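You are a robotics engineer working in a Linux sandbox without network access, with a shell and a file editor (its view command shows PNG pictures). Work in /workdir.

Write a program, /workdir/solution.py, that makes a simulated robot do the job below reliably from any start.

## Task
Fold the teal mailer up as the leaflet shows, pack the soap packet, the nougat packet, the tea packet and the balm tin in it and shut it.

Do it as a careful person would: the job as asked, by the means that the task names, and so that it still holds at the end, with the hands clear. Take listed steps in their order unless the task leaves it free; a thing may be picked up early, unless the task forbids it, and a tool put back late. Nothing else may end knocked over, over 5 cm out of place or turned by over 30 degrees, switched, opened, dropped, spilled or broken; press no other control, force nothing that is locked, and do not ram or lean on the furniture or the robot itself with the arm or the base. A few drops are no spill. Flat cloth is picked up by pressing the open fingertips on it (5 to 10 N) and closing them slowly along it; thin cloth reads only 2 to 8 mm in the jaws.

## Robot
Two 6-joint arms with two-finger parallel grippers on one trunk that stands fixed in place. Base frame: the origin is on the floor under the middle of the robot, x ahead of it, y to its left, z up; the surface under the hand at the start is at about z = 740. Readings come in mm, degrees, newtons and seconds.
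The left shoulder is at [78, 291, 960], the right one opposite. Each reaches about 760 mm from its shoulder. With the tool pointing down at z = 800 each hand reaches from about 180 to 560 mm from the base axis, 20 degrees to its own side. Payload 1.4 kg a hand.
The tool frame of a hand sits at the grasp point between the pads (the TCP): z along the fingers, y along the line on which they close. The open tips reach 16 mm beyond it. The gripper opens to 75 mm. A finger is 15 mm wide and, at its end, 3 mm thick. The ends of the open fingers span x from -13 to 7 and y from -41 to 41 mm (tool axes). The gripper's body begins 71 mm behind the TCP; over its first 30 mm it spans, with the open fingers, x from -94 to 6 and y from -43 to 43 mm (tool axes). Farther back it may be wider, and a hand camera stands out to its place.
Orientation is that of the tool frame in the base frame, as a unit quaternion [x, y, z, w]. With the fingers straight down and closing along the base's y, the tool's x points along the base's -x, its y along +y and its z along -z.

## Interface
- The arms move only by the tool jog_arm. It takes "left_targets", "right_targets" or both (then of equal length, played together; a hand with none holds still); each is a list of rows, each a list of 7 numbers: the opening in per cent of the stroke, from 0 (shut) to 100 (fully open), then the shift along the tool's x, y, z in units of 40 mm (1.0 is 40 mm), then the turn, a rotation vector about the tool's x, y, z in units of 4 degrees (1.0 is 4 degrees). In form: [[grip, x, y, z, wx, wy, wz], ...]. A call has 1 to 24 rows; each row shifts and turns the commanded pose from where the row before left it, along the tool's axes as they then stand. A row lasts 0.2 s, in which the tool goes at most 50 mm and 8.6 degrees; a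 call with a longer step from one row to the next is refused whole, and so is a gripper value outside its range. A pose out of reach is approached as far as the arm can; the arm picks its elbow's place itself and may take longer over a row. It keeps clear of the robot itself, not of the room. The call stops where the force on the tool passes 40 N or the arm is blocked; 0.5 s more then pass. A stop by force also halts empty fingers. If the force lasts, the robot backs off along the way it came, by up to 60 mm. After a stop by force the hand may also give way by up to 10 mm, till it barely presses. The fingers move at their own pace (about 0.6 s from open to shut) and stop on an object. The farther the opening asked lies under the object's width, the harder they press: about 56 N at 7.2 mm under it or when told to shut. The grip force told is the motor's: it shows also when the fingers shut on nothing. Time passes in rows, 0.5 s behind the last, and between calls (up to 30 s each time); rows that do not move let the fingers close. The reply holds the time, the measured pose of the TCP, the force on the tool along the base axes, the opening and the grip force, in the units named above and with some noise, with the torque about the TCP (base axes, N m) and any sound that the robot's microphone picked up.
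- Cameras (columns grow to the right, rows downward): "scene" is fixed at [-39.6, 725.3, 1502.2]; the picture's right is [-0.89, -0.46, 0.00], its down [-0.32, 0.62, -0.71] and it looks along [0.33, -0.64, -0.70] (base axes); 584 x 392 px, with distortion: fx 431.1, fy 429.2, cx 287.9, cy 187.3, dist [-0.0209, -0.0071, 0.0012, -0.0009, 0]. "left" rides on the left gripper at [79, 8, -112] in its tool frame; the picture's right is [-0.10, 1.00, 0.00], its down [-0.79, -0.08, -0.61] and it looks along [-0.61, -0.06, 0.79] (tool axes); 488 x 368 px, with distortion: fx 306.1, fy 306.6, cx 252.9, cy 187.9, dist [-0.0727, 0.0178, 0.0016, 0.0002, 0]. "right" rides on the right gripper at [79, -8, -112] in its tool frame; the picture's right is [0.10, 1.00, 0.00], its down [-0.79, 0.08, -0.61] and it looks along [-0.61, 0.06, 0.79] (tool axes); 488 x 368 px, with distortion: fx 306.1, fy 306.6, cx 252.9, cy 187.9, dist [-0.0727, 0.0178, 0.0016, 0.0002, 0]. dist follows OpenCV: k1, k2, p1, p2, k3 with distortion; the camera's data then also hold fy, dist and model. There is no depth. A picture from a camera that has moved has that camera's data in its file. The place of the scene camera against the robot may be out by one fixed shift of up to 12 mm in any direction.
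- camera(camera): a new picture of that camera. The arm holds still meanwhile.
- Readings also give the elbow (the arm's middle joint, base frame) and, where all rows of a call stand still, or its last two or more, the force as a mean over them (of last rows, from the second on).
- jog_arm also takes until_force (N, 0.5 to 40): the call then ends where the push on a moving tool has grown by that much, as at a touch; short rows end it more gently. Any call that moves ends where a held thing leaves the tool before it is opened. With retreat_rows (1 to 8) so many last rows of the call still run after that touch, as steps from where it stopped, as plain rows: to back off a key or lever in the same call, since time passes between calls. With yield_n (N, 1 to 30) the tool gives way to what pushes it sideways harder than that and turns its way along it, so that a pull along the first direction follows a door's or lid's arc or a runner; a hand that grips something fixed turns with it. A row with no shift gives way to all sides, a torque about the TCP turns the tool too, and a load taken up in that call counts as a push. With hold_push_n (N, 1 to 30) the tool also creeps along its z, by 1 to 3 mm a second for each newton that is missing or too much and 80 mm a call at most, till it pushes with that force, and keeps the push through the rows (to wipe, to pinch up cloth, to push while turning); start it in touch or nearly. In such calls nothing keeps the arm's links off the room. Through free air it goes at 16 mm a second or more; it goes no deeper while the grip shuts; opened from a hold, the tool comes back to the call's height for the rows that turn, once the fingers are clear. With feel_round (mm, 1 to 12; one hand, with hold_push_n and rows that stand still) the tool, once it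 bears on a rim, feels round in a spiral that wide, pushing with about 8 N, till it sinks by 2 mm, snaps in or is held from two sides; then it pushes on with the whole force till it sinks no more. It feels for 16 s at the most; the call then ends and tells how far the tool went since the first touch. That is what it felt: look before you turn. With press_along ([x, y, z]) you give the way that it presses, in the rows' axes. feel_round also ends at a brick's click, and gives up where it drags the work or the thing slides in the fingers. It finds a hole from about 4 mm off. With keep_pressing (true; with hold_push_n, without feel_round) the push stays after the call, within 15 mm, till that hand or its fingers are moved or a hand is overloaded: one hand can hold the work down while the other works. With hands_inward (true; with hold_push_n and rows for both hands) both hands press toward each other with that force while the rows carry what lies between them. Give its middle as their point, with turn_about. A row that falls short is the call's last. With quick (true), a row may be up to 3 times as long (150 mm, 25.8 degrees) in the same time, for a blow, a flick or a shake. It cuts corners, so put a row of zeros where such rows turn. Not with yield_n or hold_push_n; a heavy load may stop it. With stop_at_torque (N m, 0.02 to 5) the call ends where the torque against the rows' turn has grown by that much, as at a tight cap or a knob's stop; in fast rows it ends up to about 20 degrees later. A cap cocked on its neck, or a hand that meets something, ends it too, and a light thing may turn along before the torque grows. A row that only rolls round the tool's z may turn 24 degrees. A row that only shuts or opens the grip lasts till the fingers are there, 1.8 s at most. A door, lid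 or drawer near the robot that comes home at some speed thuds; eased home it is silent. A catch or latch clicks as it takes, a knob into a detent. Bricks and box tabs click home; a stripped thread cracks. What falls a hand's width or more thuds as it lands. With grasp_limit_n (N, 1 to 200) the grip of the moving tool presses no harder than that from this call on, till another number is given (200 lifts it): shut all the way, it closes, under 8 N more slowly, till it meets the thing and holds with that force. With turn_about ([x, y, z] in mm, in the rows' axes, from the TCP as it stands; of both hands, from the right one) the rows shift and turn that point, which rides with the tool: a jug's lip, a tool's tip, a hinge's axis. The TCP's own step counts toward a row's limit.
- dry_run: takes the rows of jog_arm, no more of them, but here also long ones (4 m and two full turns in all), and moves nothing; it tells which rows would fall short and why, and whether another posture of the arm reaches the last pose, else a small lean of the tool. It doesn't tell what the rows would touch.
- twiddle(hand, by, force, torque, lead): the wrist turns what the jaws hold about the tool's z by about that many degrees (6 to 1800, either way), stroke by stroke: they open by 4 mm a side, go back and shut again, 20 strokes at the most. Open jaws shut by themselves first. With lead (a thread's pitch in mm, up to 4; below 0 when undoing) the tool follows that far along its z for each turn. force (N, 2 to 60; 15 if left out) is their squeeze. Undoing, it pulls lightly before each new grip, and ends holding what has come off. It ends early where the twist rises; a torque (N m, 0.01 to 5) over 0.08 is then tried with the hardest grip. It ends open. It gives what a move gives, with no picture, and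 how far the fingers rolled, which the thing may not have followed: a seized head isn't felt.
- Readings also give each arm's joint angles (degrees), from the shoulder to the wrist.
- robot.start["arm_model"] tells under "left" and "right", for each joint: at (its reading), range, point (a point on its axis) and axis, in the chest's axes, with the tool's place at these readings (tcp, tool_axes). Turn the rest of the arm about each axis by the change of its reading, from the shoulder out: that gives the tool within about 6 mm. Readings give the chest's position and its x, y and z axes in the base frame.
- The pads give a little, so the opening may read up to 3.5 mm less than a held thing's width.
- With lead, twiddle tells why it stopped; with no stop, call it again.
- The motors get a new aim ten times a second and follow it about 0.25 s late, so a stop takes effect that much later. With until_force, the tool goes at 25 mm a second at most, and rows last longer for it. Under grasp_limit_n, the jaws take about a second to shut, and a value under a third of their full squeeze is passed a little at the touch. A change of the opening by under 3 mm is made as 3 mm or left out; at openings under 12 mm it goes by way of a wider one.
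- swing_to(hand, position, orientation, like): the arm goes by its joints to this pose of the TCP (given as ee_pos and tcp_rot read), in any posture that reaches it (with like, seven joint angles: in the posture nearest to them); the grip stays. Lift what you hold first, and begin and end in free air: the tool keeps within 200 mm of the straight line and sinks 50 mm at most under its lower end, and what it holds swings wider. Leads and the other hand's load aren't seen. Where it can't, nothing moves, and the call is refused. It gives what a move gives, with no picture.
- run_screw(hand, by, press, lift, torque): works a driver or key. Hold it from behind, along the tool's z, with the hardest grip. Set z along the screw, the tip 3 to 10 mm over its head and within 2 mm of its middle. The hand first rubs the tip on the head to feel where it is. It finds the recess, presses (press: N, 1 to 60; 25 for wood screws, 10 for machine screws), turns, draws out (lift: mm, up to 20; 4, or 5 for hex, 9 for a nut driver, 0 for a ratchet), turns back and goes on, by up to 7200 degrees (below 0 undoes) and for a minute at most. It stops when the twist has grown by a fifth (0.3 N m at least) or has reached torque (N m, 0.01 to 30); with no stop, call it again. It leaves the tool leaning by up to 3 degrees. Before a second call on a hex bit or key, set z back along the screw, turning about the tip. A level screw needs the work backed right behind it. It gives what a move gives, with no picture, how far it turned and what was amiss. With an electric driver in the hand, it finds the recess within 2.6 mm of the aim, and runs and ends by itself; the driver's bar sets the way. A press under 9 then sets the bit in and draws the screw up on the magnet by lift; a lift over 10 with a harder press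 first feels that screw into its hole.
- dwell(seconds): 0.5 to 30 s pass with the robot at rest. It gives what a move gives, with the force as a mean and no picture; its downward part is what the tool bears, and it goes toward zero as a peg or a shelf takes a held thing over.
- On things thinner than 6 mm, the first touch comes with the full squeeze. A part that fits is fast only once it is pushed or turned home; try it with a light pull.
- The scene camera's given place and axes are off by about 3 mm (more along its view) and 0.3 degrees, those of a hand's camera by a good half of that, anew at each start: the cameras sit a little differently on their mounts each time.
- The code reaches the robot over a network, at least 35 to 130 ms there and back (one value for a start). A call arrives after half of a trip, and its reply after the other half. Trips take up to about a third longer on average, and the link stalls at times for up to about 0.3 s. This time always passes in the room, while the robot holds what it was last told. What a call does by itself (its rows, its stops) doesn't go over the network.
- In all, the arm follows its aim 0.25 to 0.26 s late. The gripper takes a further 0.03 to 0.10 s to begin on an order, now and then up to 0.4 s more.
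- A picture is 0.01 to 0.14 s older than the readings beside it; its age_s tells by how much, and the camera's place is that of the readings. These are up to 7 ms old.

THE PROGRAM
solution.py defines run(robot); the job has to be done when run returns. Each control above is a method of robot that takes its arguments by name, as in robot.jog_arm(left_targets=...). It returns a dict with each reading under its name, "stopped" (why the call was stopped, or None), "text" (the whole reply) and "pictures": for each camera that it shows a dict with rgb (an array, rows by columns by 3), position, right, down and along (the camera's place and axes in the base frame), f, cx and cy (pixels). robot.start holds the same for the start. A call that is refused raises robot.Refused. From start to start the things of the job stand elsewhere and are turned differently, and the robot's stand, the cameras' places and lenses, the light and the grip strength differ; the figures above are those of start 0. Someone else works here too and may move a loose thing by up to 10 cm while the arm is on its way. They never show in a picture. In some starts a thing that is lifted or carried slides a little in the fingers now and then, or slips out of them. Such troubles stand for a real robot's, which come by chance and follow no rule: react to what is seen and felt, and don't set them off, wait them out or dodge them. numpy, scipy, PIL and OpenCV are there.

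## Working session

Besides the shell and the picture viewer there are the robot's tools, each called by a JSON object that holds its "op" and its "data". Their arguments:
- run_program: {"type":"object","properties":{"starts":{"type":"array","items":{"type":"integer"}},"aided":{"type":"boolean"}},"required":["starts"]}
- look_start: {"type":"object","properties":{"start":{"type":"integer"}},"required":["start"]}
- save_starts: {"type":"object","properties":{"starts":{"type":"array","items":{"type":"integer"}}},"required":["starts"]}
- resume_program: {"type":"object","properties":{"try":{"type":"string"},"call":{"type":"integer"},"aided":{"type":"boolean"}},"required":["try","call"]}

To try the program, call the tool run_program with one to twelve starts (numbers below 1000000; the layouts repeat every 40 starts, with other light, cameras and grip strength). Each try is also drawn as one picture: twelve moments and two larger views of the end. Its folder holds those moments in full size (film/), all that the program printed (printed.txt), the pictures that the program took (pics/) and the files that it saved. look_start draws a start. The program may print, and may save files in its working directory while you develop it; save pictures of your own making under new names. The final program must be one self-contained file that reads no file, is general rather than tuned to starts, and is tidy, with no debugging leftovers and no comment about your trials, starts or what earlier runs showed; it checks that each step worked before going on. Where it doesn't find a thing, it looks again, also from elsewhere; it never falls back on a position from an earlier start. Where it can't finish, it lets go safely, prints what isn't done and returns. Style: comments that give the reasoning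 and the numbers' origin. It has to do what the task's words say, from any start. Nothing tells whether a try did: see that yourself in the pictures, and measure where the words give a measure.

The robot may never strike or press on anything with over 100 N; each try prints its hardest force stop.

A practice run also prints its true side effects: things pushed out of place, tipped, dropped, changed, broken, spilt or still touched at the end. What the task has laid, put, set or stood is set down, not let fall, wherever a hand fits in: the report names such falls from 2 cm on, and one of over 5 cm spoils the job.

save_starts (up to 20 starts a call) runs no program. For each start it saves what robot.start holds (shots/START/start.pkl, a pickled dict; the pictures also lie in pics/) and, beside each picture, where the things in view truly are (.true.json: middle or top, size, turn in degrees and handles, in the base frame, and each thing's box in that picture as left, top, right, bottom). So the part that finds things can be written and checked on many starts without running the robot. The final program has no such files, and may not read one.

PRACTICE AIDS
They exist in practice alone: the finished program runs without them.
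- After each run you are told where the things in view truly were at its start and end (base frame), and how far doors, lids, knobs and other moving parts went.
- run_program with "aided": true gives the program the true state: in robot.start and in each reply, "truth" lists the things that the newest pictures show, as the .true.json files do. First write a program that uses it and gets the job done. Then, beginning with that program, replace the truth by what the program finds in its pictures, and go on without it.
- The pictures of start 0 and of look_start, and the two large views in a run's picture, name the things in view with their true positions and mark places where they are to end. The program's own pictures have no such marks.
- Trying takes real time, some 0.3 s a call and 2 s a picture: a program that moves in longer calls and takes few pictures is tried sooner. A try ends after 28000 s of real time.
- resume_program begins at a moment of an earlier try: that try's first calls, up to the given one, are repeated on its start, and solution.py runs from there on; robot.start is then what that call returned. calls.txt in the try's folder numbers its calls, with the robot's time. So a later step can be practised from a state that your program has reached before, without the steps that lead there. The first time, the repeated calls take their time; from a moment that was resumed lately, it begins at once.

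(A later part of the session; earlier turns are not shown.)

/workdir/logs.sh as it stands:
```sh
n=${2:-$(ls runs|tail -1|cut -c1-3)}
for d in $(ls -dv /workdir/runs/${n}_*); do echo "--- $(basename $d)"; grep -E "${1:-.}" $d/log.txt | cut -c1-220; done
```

```bash
cd /workdir; sh logs.sh | sed 's/ packet//; s/| #[0-9]* *$//' | grep -vE "^  (see|grip)|^spot|^    \[|^ *off"
```

```text
--- 083_start7
blank [504.  64.] 84 0.88 | #0 x=501 y=51 yaw=84
calibrated [6, 6] 0.72 [490.2  45.5] 82.4 
== ck 1 at call 39 t=62
aside nougat 0 0 15 0 to [375. 470.] 
aside tea 0 0 15 0 to [ 375. -470.] 
aside balm tin 60 0 15 0 to [ 495. -470.] 
== ck 2 at call 140 t=224
blank [491.  46.] 82 0.94 
shove right [-195.   -52.2   90.   130. ] expect [448.  36.] 58 
   lag [ 6.  2. -1.] | #152 x=454 y=53 yaw=63
blank [440.  47.] 59 0.93 | #158 x=448 y=51 yaw=60
shove left [146.5 -80.  180.  170. ] expect [365. -22.] 26 
   lag [ 2. 11. -1.] | #166 x=368 y=-16 yaw=33
blank [348. -22.] 30 0.94 | #172 x=358 y=-19 yaw=31
shove left [ 46.  275.8 -90.  130. ] expect [ 372. -122.] 14 
   lag [ 1. -0.  1.] | #178 x=401 y=-124 yaw=18
blank [ 389. -131.] 16 0.94 | #184 y=-127
shove right [ -80.  -114.6   90.    95. ] expect [365. -75.] 0 
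   lag [24. -9.  1.] | #190 x=390 y=-74 yaw=7
blank [374. -73.] 4 0.94 | #196 x=386 y=-67 yaw=5
== ck 3 at call 196 t=326
blank [376. -60.] 3 0.8 
calibrated [6, 6] 0.71 [369.  -74.5] 3.5 
== ck 4 at call 241 t=393
prise [-45.  -56.4] (0, 0) caught 65.7 1.7 [ -45.6 -116.8   -3.8] | #244 y=-69
  kept 57.0 55.900000000000006 0.1 
SEE [370. -79.] 3.5 err -15 -9 -1.6 F~-3 0.96 
prise [-45.  -56.4] (0, 0) caught 65.2 1.6 [ -44.6 -115.3   -3.8] | #255 y=-72
  kept 56.8 55.900000000000006 0.0 
SEE [370. -82.] 3.7 err -16 -9 -1.6 F~-3 0.95 
prise [-45.  -56.4] (0, 0) caught 65.9 1.2 [ -44.  -117.4   -3.7] | #266 y=-75
  kept 53.9 55.900000000000006 0.1 
SEE [370. -84.] 3.7 err -15 -8 -1.6 F~-3 0.95 
prise [-45.  -56.4] (0, 0) caught 65.7 3.6 [ -44.5 -117.3   -3.8] | #277 y=-78
  kept 53.9 55.900000000000006 0.2 
SEE [370. -88.] 4.0 err -16 -9 -1.2 F~-3 0.95 
^^^^^^^^^^^^
  File "/workdir/src/j_job.py", line 70, in fold
    self.persist(f"the {' and '.join(names)} won't stay folded", attempt,
    ~~~~~~~~~~~~^^^^^^^^^^^^^^^^^^^^^^^^^^^^^^^^^^^^^^^^^^^^^^^^^^^^^^^^^
                 lambda: min(self.angles[name] for name in names) > least, tries)
                 ^^^^^^^^^^^^^^^^^^^^^^^^^^^^^^^^^^^^^^^^^^^^^^^^^^^^^^^^^^^^^^^^
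  File "/workdir/src/i_things.py", line 213, in persist
    raise Trouble(complaint)
dev.Trouble: the front won't stay folded
wall 357
```

```bash
cd /workdir; wc -l src/*.py dev.py chk.py; cat src/a_geom.py src/b_arm.py
```

```text
   120 src/a_geom.py
   320 src/b_arm.py
   111 src/c_view.py
   133 src/d_blank.py
    80 src/e_model.py
   130 src/ea_table.py
   168 src/f_fold.py
   208 src/g_walls.py
   118 src/h_lid.py
   271 src/i_things.py
   141 src/ia_shove.py
   193 src/j_job.py
   129 dev.py
   135 chk.py
  2257 total
import re
from contextlib import suppress
from itertools import product

import numpy as np
import cv2
from scipy.optimize import least_squares
from scipy.spatial.transform import Rotation

LEFT, RIGHT = "left", "right"
HANDS = (LEFT, RIGHT)
TABLE = 740.0
UP = np.array([0.0, 0.0, 1.0])
CAMERA = np.array([79.0, 0.0, -112.0])      # a hand camera's place in the tool frame


class Trouble(Exception):
    """A step could not be done, or did not hold."""


# ---------------------------------------------------------------- geometry

def unit(v):
    v = np.asarray(v, float)
    return v / np.linalg.norm(v)


def turn(axis, degrees):
    """Rotation matrix about a unit axis."""
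    x, y, z = axis
    k = np.array([[0, -z, y], [z, 0, -x], [-y, x, 0.0]])
    a = np.radians(degrees)
    return np.eye(3) + np.sin(a) * k + (1 - np.cos(a)) * k @ k


def rx(degrees):
    return turn((1, 0, 0), degrees)


def ry(degrees):
    return turn((0, 1, 0), degrees)


def rz(degrees):
    return turn((0, 0, 1), degrees)


def from_rotvec(degrees):
    angle = np.linalg.norm(degrees)
    return turn(np.asarray(degrees) / angle, angle) if angle > 1e-9 else np.eye(3)


def rotvec(rot):
    return np.degrees(cv2.Rodrigues(np.ascontiguousarray(rot))[0].ravel())


def pose(position=(0, 0, 0), rot=np.eye(3)):
    t = np.eye(4)
    t[:3, :3], t[:3, 3] = rot, position
    return t


def inv(t):
    return pose(-t[:3, :3].T @ t[:3, 3], t[:3, :3].T)


def apply(t, points):
    return np.asarray(points, float) @ t[:3, :3].T + t[:3, 3]


def shifted(t, by):
    return pose(t[:3, 3] + by, t[:3, :3])


def wrap(degrees):
    return (degrees + 180) % 360 - 180


def yaw_of(t):
    return np.degrees(np.arctan2(t[1, 0], t[0, 0]))


def cosd(a):
    return np.cos(np.radians(a))


def sind(a):
    return np.sin(np.radians(a))


def blend(a, b, share):
    """The pose that share of the way from a to b."""
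    spin = rotvec(a[:3, :3].T @ b[:3, :3])
    return pose(a[:3, 3] + share * (b[:3, 3] - a[:3, 3]), a[:3, :3] @ from_rotvec(spin * share))


def apart(a, b):
    """Distance (mm) and angle (degrees) between two poses."""
    return np.linalg.norm(a[:3, 3] - b[:3, 3]), np.linalg.norm(rotvec(a[:3, :3].T @ b[:3, :3]))


def hand_down(heading, lean=0.0, toward=0.0):
    """Tool axes with the fingers down and the gripper's back (its -x) facing `heading`;
    then the fingertips are swung by `lean` degrees to the direction `toward`."""
    return turn((sind(toward), -cosd(toward), 0), lean) @ rz(heading) @ np.diag([-1.0, 1, -1])


def bearing(v):
    return np.degrees(np.arctan2(v[1], v[0]))


def gaze(position, target):
    """The tool pose at `position` from which the hand's camera sees `target` above the fingers,
    that is 20 degrees from the tool's z toward the gripper's back."""
    rot = hand_down(0)
    for _ in range(4):
        sight = np.subtract(target, position) - rot @ CAMERA
        slant = np.degrees(np.arctan2(np.hypot(*sight[:2]), -sight[2]))
        rot = hand_down(bearing(sight), slant - 20, bearing(sight))
    return pose(position, rot)
# -------------------------------------------------------------------- arms

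JOINTS = [0, 1, 3, 4, 5, 6]     # the third of the seven listed joints is a fixed dummy
TIP = 16.0                      # the fingertips reach this far beyond the TCP
STROKE = 75.0
# Degrees by which each joint yields per N m of gravity load without its motor
# noticing, and rough link masses (kg) for that load; both fitted to camera measurements.
SAG = np.array([0.0, 0.06, 0.12, 0.7, 0.5, 0.0])
MASSES = (1.2, 1.0, 0.45, 0.4, 0.9)
# The motors hold their aim like springs (N m per radian, from force against lag).
STIFFNESS = np.array([80.0, 80.0, 80.0, 11.0, 10.0, 10.0])
FLEX = 0.6                      # mm a newton by which links and gears give unseen by the motors
# Corners of the gripper's body and the hand camera (tool frame). They must keep out of the
# plate that carries the arms, which with the robot's own margin reaches to x = 188.
HULL = np.array([(x, y, z) for x in (-94, 6) for y in (-43, 43) for z in (-71, -101)] + [(95, 0, -112)]
                + [(-44 + x, y, -170) for x, y in ((34, 0), (-34, 0), (0, 34), (0, -34))], float)
PLATE_FRONT, PLATE_BOTTOM, PLATE_TOP = 188.0, 790.0, 905.0


class Arm:
    """Kinematics of one arm, with the joint offsets that separate its readings from the truth."""

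    def __init__(self, start, hand):
        model = start["arm_model"][hand]
        chest = np.array(start["chest position"], float)
        self.hand = hand
        self.side = 1 if hand == LEFT else -1
        self.rest = np.array(model["at"], float)[JOINTS]
        self.low, self.high = np.array(model["range"], float)[JOINTS].T
        self.points = np.array(model["point"], float)[JOINTS] + chest
        self.axes = np.array([unit(a) for a in np.array(model["axis"])[JOINTS]])
        tool = Rotation.from_matrix(np.array(model["tool_axes"]).T).as_matrix()
        self.tool = pose(np.array(model["tcp"]) + chest, tool)
        self.offsets = np.zeros(6)
        self.mount = np.eye(4)      # error of the camera's seat on the hand

    def chain(self, q):
        """Tool pose, and a point and the axis of each joint, at joint angles q."""
        rot, shift = np.eye(3), np.zeros(3)
        points, axes = np.empty((6, 3)), np.empty((6, 3))
        for i in range(6):
            points[i], axes[i] = rot @ self.points[i] + shift, rot @ self.axes[i]
            rot = rot @ turn(self.axes[i], q[i] - self.rest[i])
            shift = points[i] - rot @ self.points[i]
        return pose(shift, rot) @ self.tool, points, axes

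    def forward(self, q):
        return self.chain(q)[0]

    def solve(self, target, q):
        """Joint angles nearest to q for a tool pose, and the miss in mm (1 degree counts 3.5 mm)."""
        q = np.array(q, float)
        for _ in range(40):
            tool, points, axes = self.chain(q)
            spin = np.radians(rotvec(target[:3, :3] @ tool[:3, :3].T))
            miss = np.r_[target[:3, 3] - tool[:3, 3], 200 * spin]
            if np.linalg.norm(miss) < 0.05:
                break
            jac = np.vstack([np.cross(axes, tool[:3, 3] - points).T, 200 * axes.T])
            step = np.degrees(np.linalg.solve(jac.T @ jac + 25 * np.eye(6), jac.T @ miss))
            q = np.clip(q + step * min(1, 20 / np.abs(step).max()), self.low, self.high)
        return q, np.linalg.norm(miss)

    def sag(self, q):
        tool, points, axes = self.chain(q)
        centres = [(points[1] + points[2]) / 2, (points[2] + points[3]) / 2, points[3], points[4],
                   apply(tool, (-40, 0, -110))]
        torque = np.zeros(6)
        for centre, mass, carried_by in zip(centres, MASSES, (2, 3, 3, 4, 6)):
            moment = np.cross(centre - points[:carried_by], (0, 0, -9.81e-3 * mass))
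            torque[:carried_by] += (moment * axes[:carried_by]).sum(1)
        return SAG * torque

    def error(self, q):
        """The rigid motion that takes the pose read at q to the true one."""
        return self.forward(q + self.offsets + self.sag(q)) @ inv(self.forward(q))

    def give(self, q, push):
        """Degrees by which the joints lag their aim while the tool exerts `push`: a force in the
        base frame, at the fingertips or at the place along the jaws' line that a fourth number gives."""
        tool, points, axes = self.chain(q)
        at = apply(tool, (0, push[3] if len(push) > 3 else 0, TIP))
        torque = np.cross(axes, at - points) @ push[:3] / 1000
        return np.degrees(torque / STIFFNESS)

    def command_for(self, target, q, push=None):
        """The pose to ask for so that the tool truly comes to `target` and pushes there with the
        force `push`; the joint angles asked; the miss."""
        bias = self.offsets + self.sag(q)
        true_q, miss = self.solve(target, q + bias)
        q = true_q - self.offsets - self.sag(true_q - bias)
        if push is not None:
            q = q + self.give(q, push)
        return self.forward(q), q, miss

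    def posture(self, target):
        """Joint angles for a true pose, whatever the arm's present ones; None if out of reach."""
        bearing = np.degrees(np.arctan2(target[1, 3] - self.points[0, 1], target[0, 3] - self.points[0, 0]))
        for roll in (0, -80, 80):
            _, q, miss = self.command_for(target, np.array([-bearing, 40, 85, 45, 90, roll]))
            if miss < 0.5:
                return q
        return None

    def margin(self, q):
        """Degrees left to the nearest joint limit. The elbow is straight at 14, not at its limit."""
        return min((q - self.low).min(), (self.high - q).min(), q[2] - 24)


class Rig:
    """The robot's controls in terms of true tool poses."""

    carrying = False
    clicks = 0

    def __init__(self, robot):
        self.robot = robot
        self.reading = robot.start
        self.arms = {h: Arm(robot.start, h) for h in HANDS}
        self.command = {h: self.read_pose(h) for h in HANDS}
        self.opening = {h: self.reading[h + "_opening"] for h in HANDS}
        self.aim = {h: self.where(h) for h in HANDS}

    def read_pose(self, hand):
        rot = Rotation.from_quat(self.reading[hand + "_tcp_rot"]).as_matrix()
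        return pose(self.reading[hand + "_ee_pos"], rot)

    def joints(self, hand):
        return np.array(self.reading[hand + "_joint angles"], float)[JOINTS]

    def where(self, hand):
        return self.arms[hand].error(self.joints(hand)) @ self.read_pose(hand)

    def force(self, hand):
        return np.array(self.reading[hand + "_force"], float)

    def gap(self, hand):
        return self.reading[hand + "_opening"]

    @staticmethod
    def steps(first, waypoints, pace=40.0, spin=7.5):
        """One pose a row along straight legs; a row may take 50 mm and 8.6 degrees at the most."""
        rows = []
        for point in waypoints:
            distance, angle = apart(first, point)
            count = max(1, int(np.ceil(max(distance / pace, angle / spin) - 1e-6)))
            rows += [blend(first, point, (i + 1) / count) for i in range(count)]
            first = point
        return rows

    def trace(self, hand, rows, q=None, pushes=None):
        """Commands and joint angles for true poses, or None where the arm can't follow them."""
        arm = self.arms[hand]
        q = self.joints(hand) if q is None else q
        commands, angles = [], []
        for i, row in enumerate(rows):
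            command, q, miss = arm.command_for(row, q, None if pushes is None else pushes[min(i, len(pushes) - 1)])
            x, _, z = apply(command, HULL).T
            if miss > 0.5 or arm.margin(q) < 0.5 or ((x < PLATE_FRONT) & (z > PLATE_BOTTOM) & (z < PLATE_TOP)).any():
                return None
            commands.append(command)
            angles.append(q)
        return commands, angles

    def play(self, paths, openings=None, pushes=None, **options):
        """Run true poses, one a row, for one hand or both. False if the call was stopped."""
        count = max(len(p) for p in paths.values())
        plan = {}
        for hand, path in paths.items():
            path = list(path) + [path[-1]] * (count - len(path))
            traced = self.trace(hand, path, pushes=(pushes or {}).get(hand))
            if traced is None:
                raise Trouble(f"the {hand} arm can't reach where it has to go")
            gaps = list(np.atleast_1d((openings or {}).get(hand, self.opening[hand])))
            plan[hand] = list(zip(path, traced[0], gaps + [gaps[-1]] * (count - len(gaps))))
        done = 0
        while done < count:
            rows, ends, command = {hand: [] for hand in plan}, [], dict(self.command)
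            for i in range(done, count):
                # A change of push moves the command too, which can make a row longer than allowed.
                parts = max(len(self.steps(command[h], [plan[h][i][1]], 49, 8.4)) for h in plan)
                if len(ends) + parts > 24:
                    break
                ends += [i] * parts
                for hand in plan:
                    marks = [blend(command[hand], plan[hand][i][1], k / parts) for k in range(parts + 1)]
                    for a, b in zip(marks, marks[1:]):
                        step = inv(a) @ b
                        rows[hand].append([float(np.clip(100 * plan[hand][i][2] / STROKE, 0, 100)),
                                           *(step[:3, 3] / 40).tolist(), *(rotvec(step[:3, :3]) / 4).tolist()])
                    command[hand] = marks[-1]
            try:
                self.reading = self.robot.jog_arm(**{h + "_targets": r for h, r in rows.items()}, **options)
            except self.robot.Refused as refusal:
                raise Trouble(f"a move was refused: {refusal}") from None
            self.clicks += sum(line.count("click") for line in self.reading["text"].splitlines() if "heard" in line)
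            done = ends[-1] + 1
            for hand in plan:
                self.aim[hand], self.command[hand], self.opening[hand] = plan[hand][done - 1]
            why = self.reading["stopped"] or ""
            if why or "out of reach" in self.reading["text"]:
                # A springy flap that touches both fingers and gives way counts as a lost hold.
                row = re.search(r"row (\d+)", why)
                harmless = row and "left the tool" in why and not self.carrying
                # A stop sets the commands of both hands back to poses that aren't told.
                for hand in sorted(HANDS, key=lambda h: h in plan):
                    if hand in plan or not harmless:
                        self.command[hand], self.aim[hand] = self.read_pose(hand), self.where(hand)
                    self.restate(hand)
                if not harmless:
                    return False
                done = max(ends[min(int(row[1]), len(ends)) - 1], ends[0] + (ends[0] < count - 1))
        return True

    def restate(self, hand):
        command = self.command[hand]
        with suppress(self.robot.Refused):
            self.reading = self.robot.swing_to(hand=hand, position=command[:3, 3].tolist(),
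                                               orientation=Rotation.from_matrix(command[:3, :3]).as_quat().tolist(),
                                               like=list(self.reading[hand + "_joint angles"]))

    def move(self, hand, *waypoints, pace=40.0, spin=7.5, opening=None, **options):
        rows = self.steps(self.aim[hand], waypoints, pace, spin)
        return self.play({hand: rows}, None if opening is None else {hand: opening}, **options)

    def ease(self, hand, waypoints, pushes=None):
        """The least joint margin along these poses; -1 if the arm can't take them all."""
        q = self.arms[hand].posture(waypoints[0])
        traced = None if q is None else self.trace(hand, waypoints, q, pushes)
        return -1 if traced is None else min(self.arms[hand].margin(q) for q in traced[1])

    def route(self, hand, goal):
        """Rows to a pose in free air. The position goes straight, but the turn follows the joints,
        since the shortest turn may lie beyond the wrist's range."""
        arm, start = self.arms[hand], self.aim[hand]
        first, last = self.joints(hand), arm.posture(goal)
        if last is None:
            raise Trouble(f"the {hand} arm can't reach where it has to go")
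        count = int(max(np.abs(last - first).max() / 6.5, apart(start, goal)[0] / 36, apart(start, goal)[1] / 6.5)) + 1
        shares = np.arange(1, count + 1) / count
        swung = [arm.error(q) @ arm.forward(q) for q in first + shares[:, None] * (last - first)]
        straight = [pose(blend(start, goal, s)[:3, 3], t[:3, :3]) for s, t in zip(shares, swung)]
        if self.trace(hand, straight) is not None:
            return straight
        return [shifted(t, (0, 0, max(0, s[2, 3] - t[2, 3]))) for s, t in zip(straight, swung)]

    def travel(self, goals, openings=None):
        if not self.play({h: self.route(h, goal) for h, goal in goals.items()}, openings):
            raise Trouble("an arm was stopped on its way")

    def settle(self, hand, target, rounds=2, most=25.0):
        """Make up for the lag that friction and load leave between the aim and the hand."""
        for _ in range(rounds):
            lag = apply(target, (0, 0, TIP)) - apply(self.where(hand), (0, 0, TIP))
            lead = self.aim[hand][:3, 3] + lag - target[:3, 3]
            if np.linalg.norm(lag) < 1.2 or np.linalg.norm(lead) > most:
                break
            self.play({hand: [shifted(self.aim[hand], lag)] * 2})

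    def drive(self, hand, marks, force, most, jaw=0.0):
        """Go through close (pose, direction) marks against a flap that resists along those directions.
        The arm gives 2 to 11 mm a newton, so each step is led by the force that the last lag showed."""
        arm, tip = self.arms[hand], (0, jaw, TIP)
        for mark, way in list(marks) + [marks[-1]]:
            for _ in range(5):
                push, target = force * way, shifted(mark, way * force * FLEX)
                if not self.play({hand: self.steps(self.aim[hand], [target], 12)}, pushes={hand: [(*push, jaw)]}):
                    raise Trouble("a flap is stuck")
                q = self.joints(hand)
                soft = apply(arm.forward(q + arm.give(q, (*way, jaw))), tip) - apply(arm.forward(q), tip) + FLEX * way
                lag = apply(target, tip) - apply(self.where(hand), tip)
                if DEBUG: note('d%.1f' % force, *lag.round().astype(int), end=' ')
                force = float(np.clip(force + lag @ soft / (soft @ soft + 2), 0, most))
                if lag @ way < 6:
                    break
            else:
                break
        return push

    def track(self, hand, marks, most=45.0):
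        """Go through close (pose, opening) marks under a load whose direction isn't known:
        the lag that is left at each mark is added to the lead of the next aim."""
        lead = np.zeros(3)
        for mark, opening in marks:
            for _ in range(4):
                rows = self.steps(self.aim[hand], [shifted(mark, lead)], 8, 4)
                if not self.play({hand: rows}, {hand: np.linspace(self.opening[hand], opening, len(rows) + 1)[1:]}):
                    raise Trouble("a flap is stuck")
                lag = apply(mark, (0, 0, TIP)) - apply(self.where(hand), (0, 0, TIP))
                if DEBUG: note('t', *lag.round().astype(int), end=' ')
                lead = lead + 0.9 * lag
                lead *= most / max(most, np.linalg.norm(lead))
                if np.linalg.norm(lag) < 4.5:
                    break
            if DEBUG: note('lead', lead.round())

    def back_off(self, hand, waypoints, push, pace=15.0):
        """Leave a loaded pose, dropping the push over the first rows."""
        rows = self.steps(self.aim[hand], waypoints, pace)
        self.play({hand: rows}, pushes={hand: [push * share for share in (0.75, 0.5, 0.25, 0)]})

    def move_both(self, waypoints, pace=40.0, spin=7.5, openings=None):
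        return self.play({h: self.steps(self.aim[h], w, pace, spin) for h, w in waypoints.items()}, openings)

    def grip(self, hand, opening, **options):
        return self.play({hand: [self.aim[hand]]}, {hand: opening}, **options)

    def picture(self, camera):
        view = View(self.robot.camera(camera=camera)["pictures"][camera], camera)
        if camera in HANDS:
            view.q, view.tool = self.joints(camera), self.read_pose(camera)
            view.seat = inv(view.tool) @ view.place
            view.place = self.where(camera) @ view.seat @ self.arms[camera].mount
            view.hide(self.where(camera), self.gap(camera))
        return view

    def look(self, hand):
        """A hand's picture once the arm has come to rest, as a picture is older than the readings."""
        self.reading = self.robot.dwell(seconds=0.5)
        return self.picture(hand)
```

```bash
cd /workdir; cat src/f_fold.py
```

```text
# ----------------------------------------------------------------- folding




def level(degrees):
    return np.array([cosd(degrees), sind(degrees), 0.0])


def other(hand):
    return RIGHT if hand == LEFT else LEFT


class Crease:
    """A point on a crease of the blank lying on the table, the direction from its flap to
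    the panel that the flap folds onto, and the flap's length."""

    def __init__(self, x, y, inward, length):
        self.point, self.inward, self.length = np.array([x, y, 0.0]), inward, length

    def arc(self, radius, angle):
        """The point of the flap's underside at this radius when it is folded by `angle`."""
        across, out = level(self.inward), CARD / 2
        return (self.point + UP * out + radius * (UP * sind(angle) - across * cosd(angle))
                - out * (UP * cosd(angle) + across * sind(angle)))

    def normal(self, angle):
        """The direction in which the flap moves at that angle."""
        return UP * cosd(angle) + level(self.inward) * sind(angle)


class Folder:
    """Hand movements on the mailer, given in its frame."""

    def __init__(self, rig):
        self.rig = rig
        self.box = np.eye(4)
        self.angles = dict.fromkeys(HINGES, 0.0)

    def at(self, point, rot, jaw=0.0):
        """The tool pose that puts the fingertips (or the one `jaw` mm along the tool's y) on a point."""
        return self.box @ pose(np.asarray(point, float) - rot @ (0, jaw, TIP), rot)

    def own(self, hand, point, rot, jaw=0.0):
        """The same for figures given for the right hand, mirrored across the box for the left."""
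        if hand == RIGHT:
            return self.at(point, rot, jaw)
        return self.at(np.multiply(point, (-1, 1, 1)), rot * np.outer((-1, 1, 1), (1, -1, 1)), -jaw)

    def way(self, hand, direction):
        return self.box[:3, :3] @ np.multiply(direction, (1 if hand == RIGHT else -1, 1, 1))

    def tip(self, hand, jaw=0.0):
        return apply(inv(self.box) @ self.rig.where(hand), (0, jaw, TIP))

    def choose(self, hand, options, path_of, pushes=None):
        """The first of several ways to hold the hand that keeps well off the joints' limits, else the best."""
        scores = [min(self.rig.ease(hand, path_of(option), pushes), 12) for option in options]
        if max(scores) < 0:
            raise Trouble(f"the {hand} arm can't reach the mailer there")
        return options[int(np.argmax(scores))]

    def park(self, *hands, out=290.0):
        """Out of the other hand's way, with the camera on the middle of the table."""
        self.rig.travel({h: gaze((320, out * self.rig.arms[h].side, 1010), (450, 0, 790)) for h in hands})

    def stow(self, *hands):
        """Far out to the side, which leaves the whole middle to the other hand."""
        self.rig.travel({h: pose((310, 400 * self.rig.arms[h].side, 1000), hand_down(0, 12, 0)) for h in hands})

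    def rise(self, hand, by=70.0):
        aim = self.rig.aim[hand]
        self.rig.play({hand: [aim] + self.rig.steps(aim, [shifted(aim, UP * by)], 25)})

    def press(self, hand, target, force, jaw=0.0):
        """Come down on a pose from 12 mm above, slowly as the table is hard, and lean on it."""
        rig = self.rig
        rows = rig.steps(rig.aim[hand], [shifted(target, UP * 12)], 25)
        rows += rig.steps(rows[-1], [target], 4)
        pushes = [np.zeros(3)] * len(rows) + [(0, 0, -f, jaw) for f in np.linspace(3, force, 5)]
        rig.play({hand: rows + [target] * 6}, pushes={hand: pushes})

    def prise_path(self, crease, heading, pitch=0.0):
        across = level(crease.inward)
        jaw = np.sign(hand_down(heading)[:, 1] @ across) / 2
        inside = (STROKE - crease.length) * 0.55

        def rolled(angle, width):
            rot = turn(np.cross(UP, across), angle) @ hand_down(heading, pitch, heading)
            return self.at(crease.point + across * inside + UP * CARD, rot, jaw * width)

        return rolled, jaw, crease.length + inside

    def prise(self, hand, creases, pitches, roll=45.0):
        """Lift a flap off the table. No fingertip gets under flat card, so one finger presses beside
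        the crease while the other squeezes the flap's edge, and the hand rolls about the first."""
        rig = self.rig

        def path(option):
            rolled, _, width = self.prise_path(*option)
            return [rolled(0, STROKE), rolled(roll, width), shifted(rolled(roll * 0.8, width), UP * 25)]

        flat, force = -2.5, 26.0        # the outer finger stands on the table, a card's thickness lower
        options = [(c, c.inward + s, p) for p in pitches for c in creases for s in (90, -90)]
        option = self.choose(hand, options, path, [-force * UP] * 2 + [0 * UP])
        crease, (rolled, jaw, width) = option[0], self.prise_path(*option)
        inward = self.box[:3, :3] @ level(crease.inward)
        rig.travel({hand: shifted(rolled(flat, STROKE), UP * 60)}, {hand: STROKE})
        self.press(hand, rolled(flat, STROKE), force, 0.55 * jaw * STROKE)
        # A steady squeeze would slide the pressing finger over the crease before the flap is steep
        # enough to stop it, so the jaws close to set widths, by their least step as the roll goes on.
        first = crease.length + 7
        gaps = np.r_[np.linspace(STROKE, first, 4)[1:], [first] * 3]
        rig.play({hand: [rolled(flat, g) for g in gaps]}, {hand: gaps},
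                 {hand: [(*(4 * inward - force * UP), 0.6 * jaw * first)]})
        note('prise', option[0].point[:2], option[1:], 'caught', rig.gap(hand), rig.reading[hand + '_grasp_force'], self.tip(hand, -jaw * first))
        angles = np.r_[np.arange(flat, roll, 2.5), [roll] * 3]
        gaps = first - 3.1 * np.searchsorted((-5, 17, 32), angles)
        rig.play({hand: [rolled(a, g + 5) for a, g in zip(angles, gaps)]}, {hand: gaps},
                 {hand: [(*(4 * inward - force * UP), 1.1 * jaw * width)]})
        kept = rig.reading[hand + "_grasp_force"]
        note('  kept', rig.gap(hand), gaps[-1], kept)
        rig.play({hand: [rolled(roll, width)] * 3}, {hand: width + 3},
                 {hand: [(0, 0, -f, jaw * width) for f in (force, force / 2, 0)]})
        rig.move(hand, shifted(rolled(roll * 0.8, width), UP * 25), shifted(rolled(roll / 3, width), UP * 75), pace=20)
        note('  off')
        return kept > 3

    def back_wall(self, hand, bend=142.0):
        """Scoop up the lid by the prised tuck and bend the back wall far over, while the other hand pins
        the floor. Both work on one line along the blank, or they would turn it."""
        rig, holder = self.rig, other(hand)
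        back = Crease(0, 56.4, -90, 58)

        def mark(y, z, lean, x, swing):
            return self.own(hand, (x, y, z), rz(swing) @ hand_down(180, lean, -90))

        def pinned(x, swing):
            return self.own(hand, (x, -32, CARD + 2.5), rz(swing) @ hand_down(180, 54, 90))

        scoop = [(292, 64, 55), (292, 14, 55), (290, 4, 55), (262, 4, 55)]
        lift = [(y, z, 57) for y, z in ((258, 30), (245, 80), (205, 125), (160, 150), (115, 140), (88, 95))]
        angles = np.linspace(80, bend, 7)
        sweep = [(*back.arc(50, a)[1:], np.interp(a, (80, 120, 145), (55, 38, 30))) for a in angles]
        swings = (0, 10, -10, 20, -20, 30, -30)
        x = float(np.clip((395 - self.box[0, 3]) / self.way(hand, (1, 0, 0))[0], -45, 45))
        swing = self.choose(hand, swings, lambda s: [mark(*key, x, s) for key in scoop + lift + sweep])
        pin = pinned(x, self.choose(holder, swings, lambda s: [pinned(x, s)] * 2, [0 * UP, -20 * UP]))
        scoop, lift, sweep = ([mark(*key, x, swing) for key in keys] for keys in (scoop, lift, sweep))
        note('back', round(x), swing)
        rig.travel({holder: shifted(pin, UP * 80), hand: scoop[0]}, {holder: 0, hand: 0})
        self.press(holder, pin, 20)
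        rig.move(hand, scoop[1], pace=20)
        rig.move(hand, *scoop[2:], pace=5)
        note('under', self.tip(hand))
        rig.move(hand, *lift, pace=12)
        push = rig.drive(hand, [(p, self.way(hand, back.normal(a))) for p, a in zip(sweep, angles)], 3, 8)
        rig.robot.dwell(seconds=8)
        rig.back_off(hand, sweep[-3::-2] + [mark(110, 75, 55, x, swing), mark(135, 205, 55, x + 40, swing)], push)
        self.rise(holder, 15)
        rig.move(holder, shifted(rig.aim[holder], self.box[:3, :3] @ (0, -90, 70)))
        note('off')

    def prise_front(self, hand):
        return self.prise(hand, [Crease(x, -56.4, 90, 58.2) for x in (45, -45, 70, -70)], (0, 15, -15))

    def prise_tuck(self, hand):
        return self.prise(hand, [Crease(x, 224.3, -90, 51.5) for x in (0, 25, -25, 48, -48)], (0, 15, -15))
```

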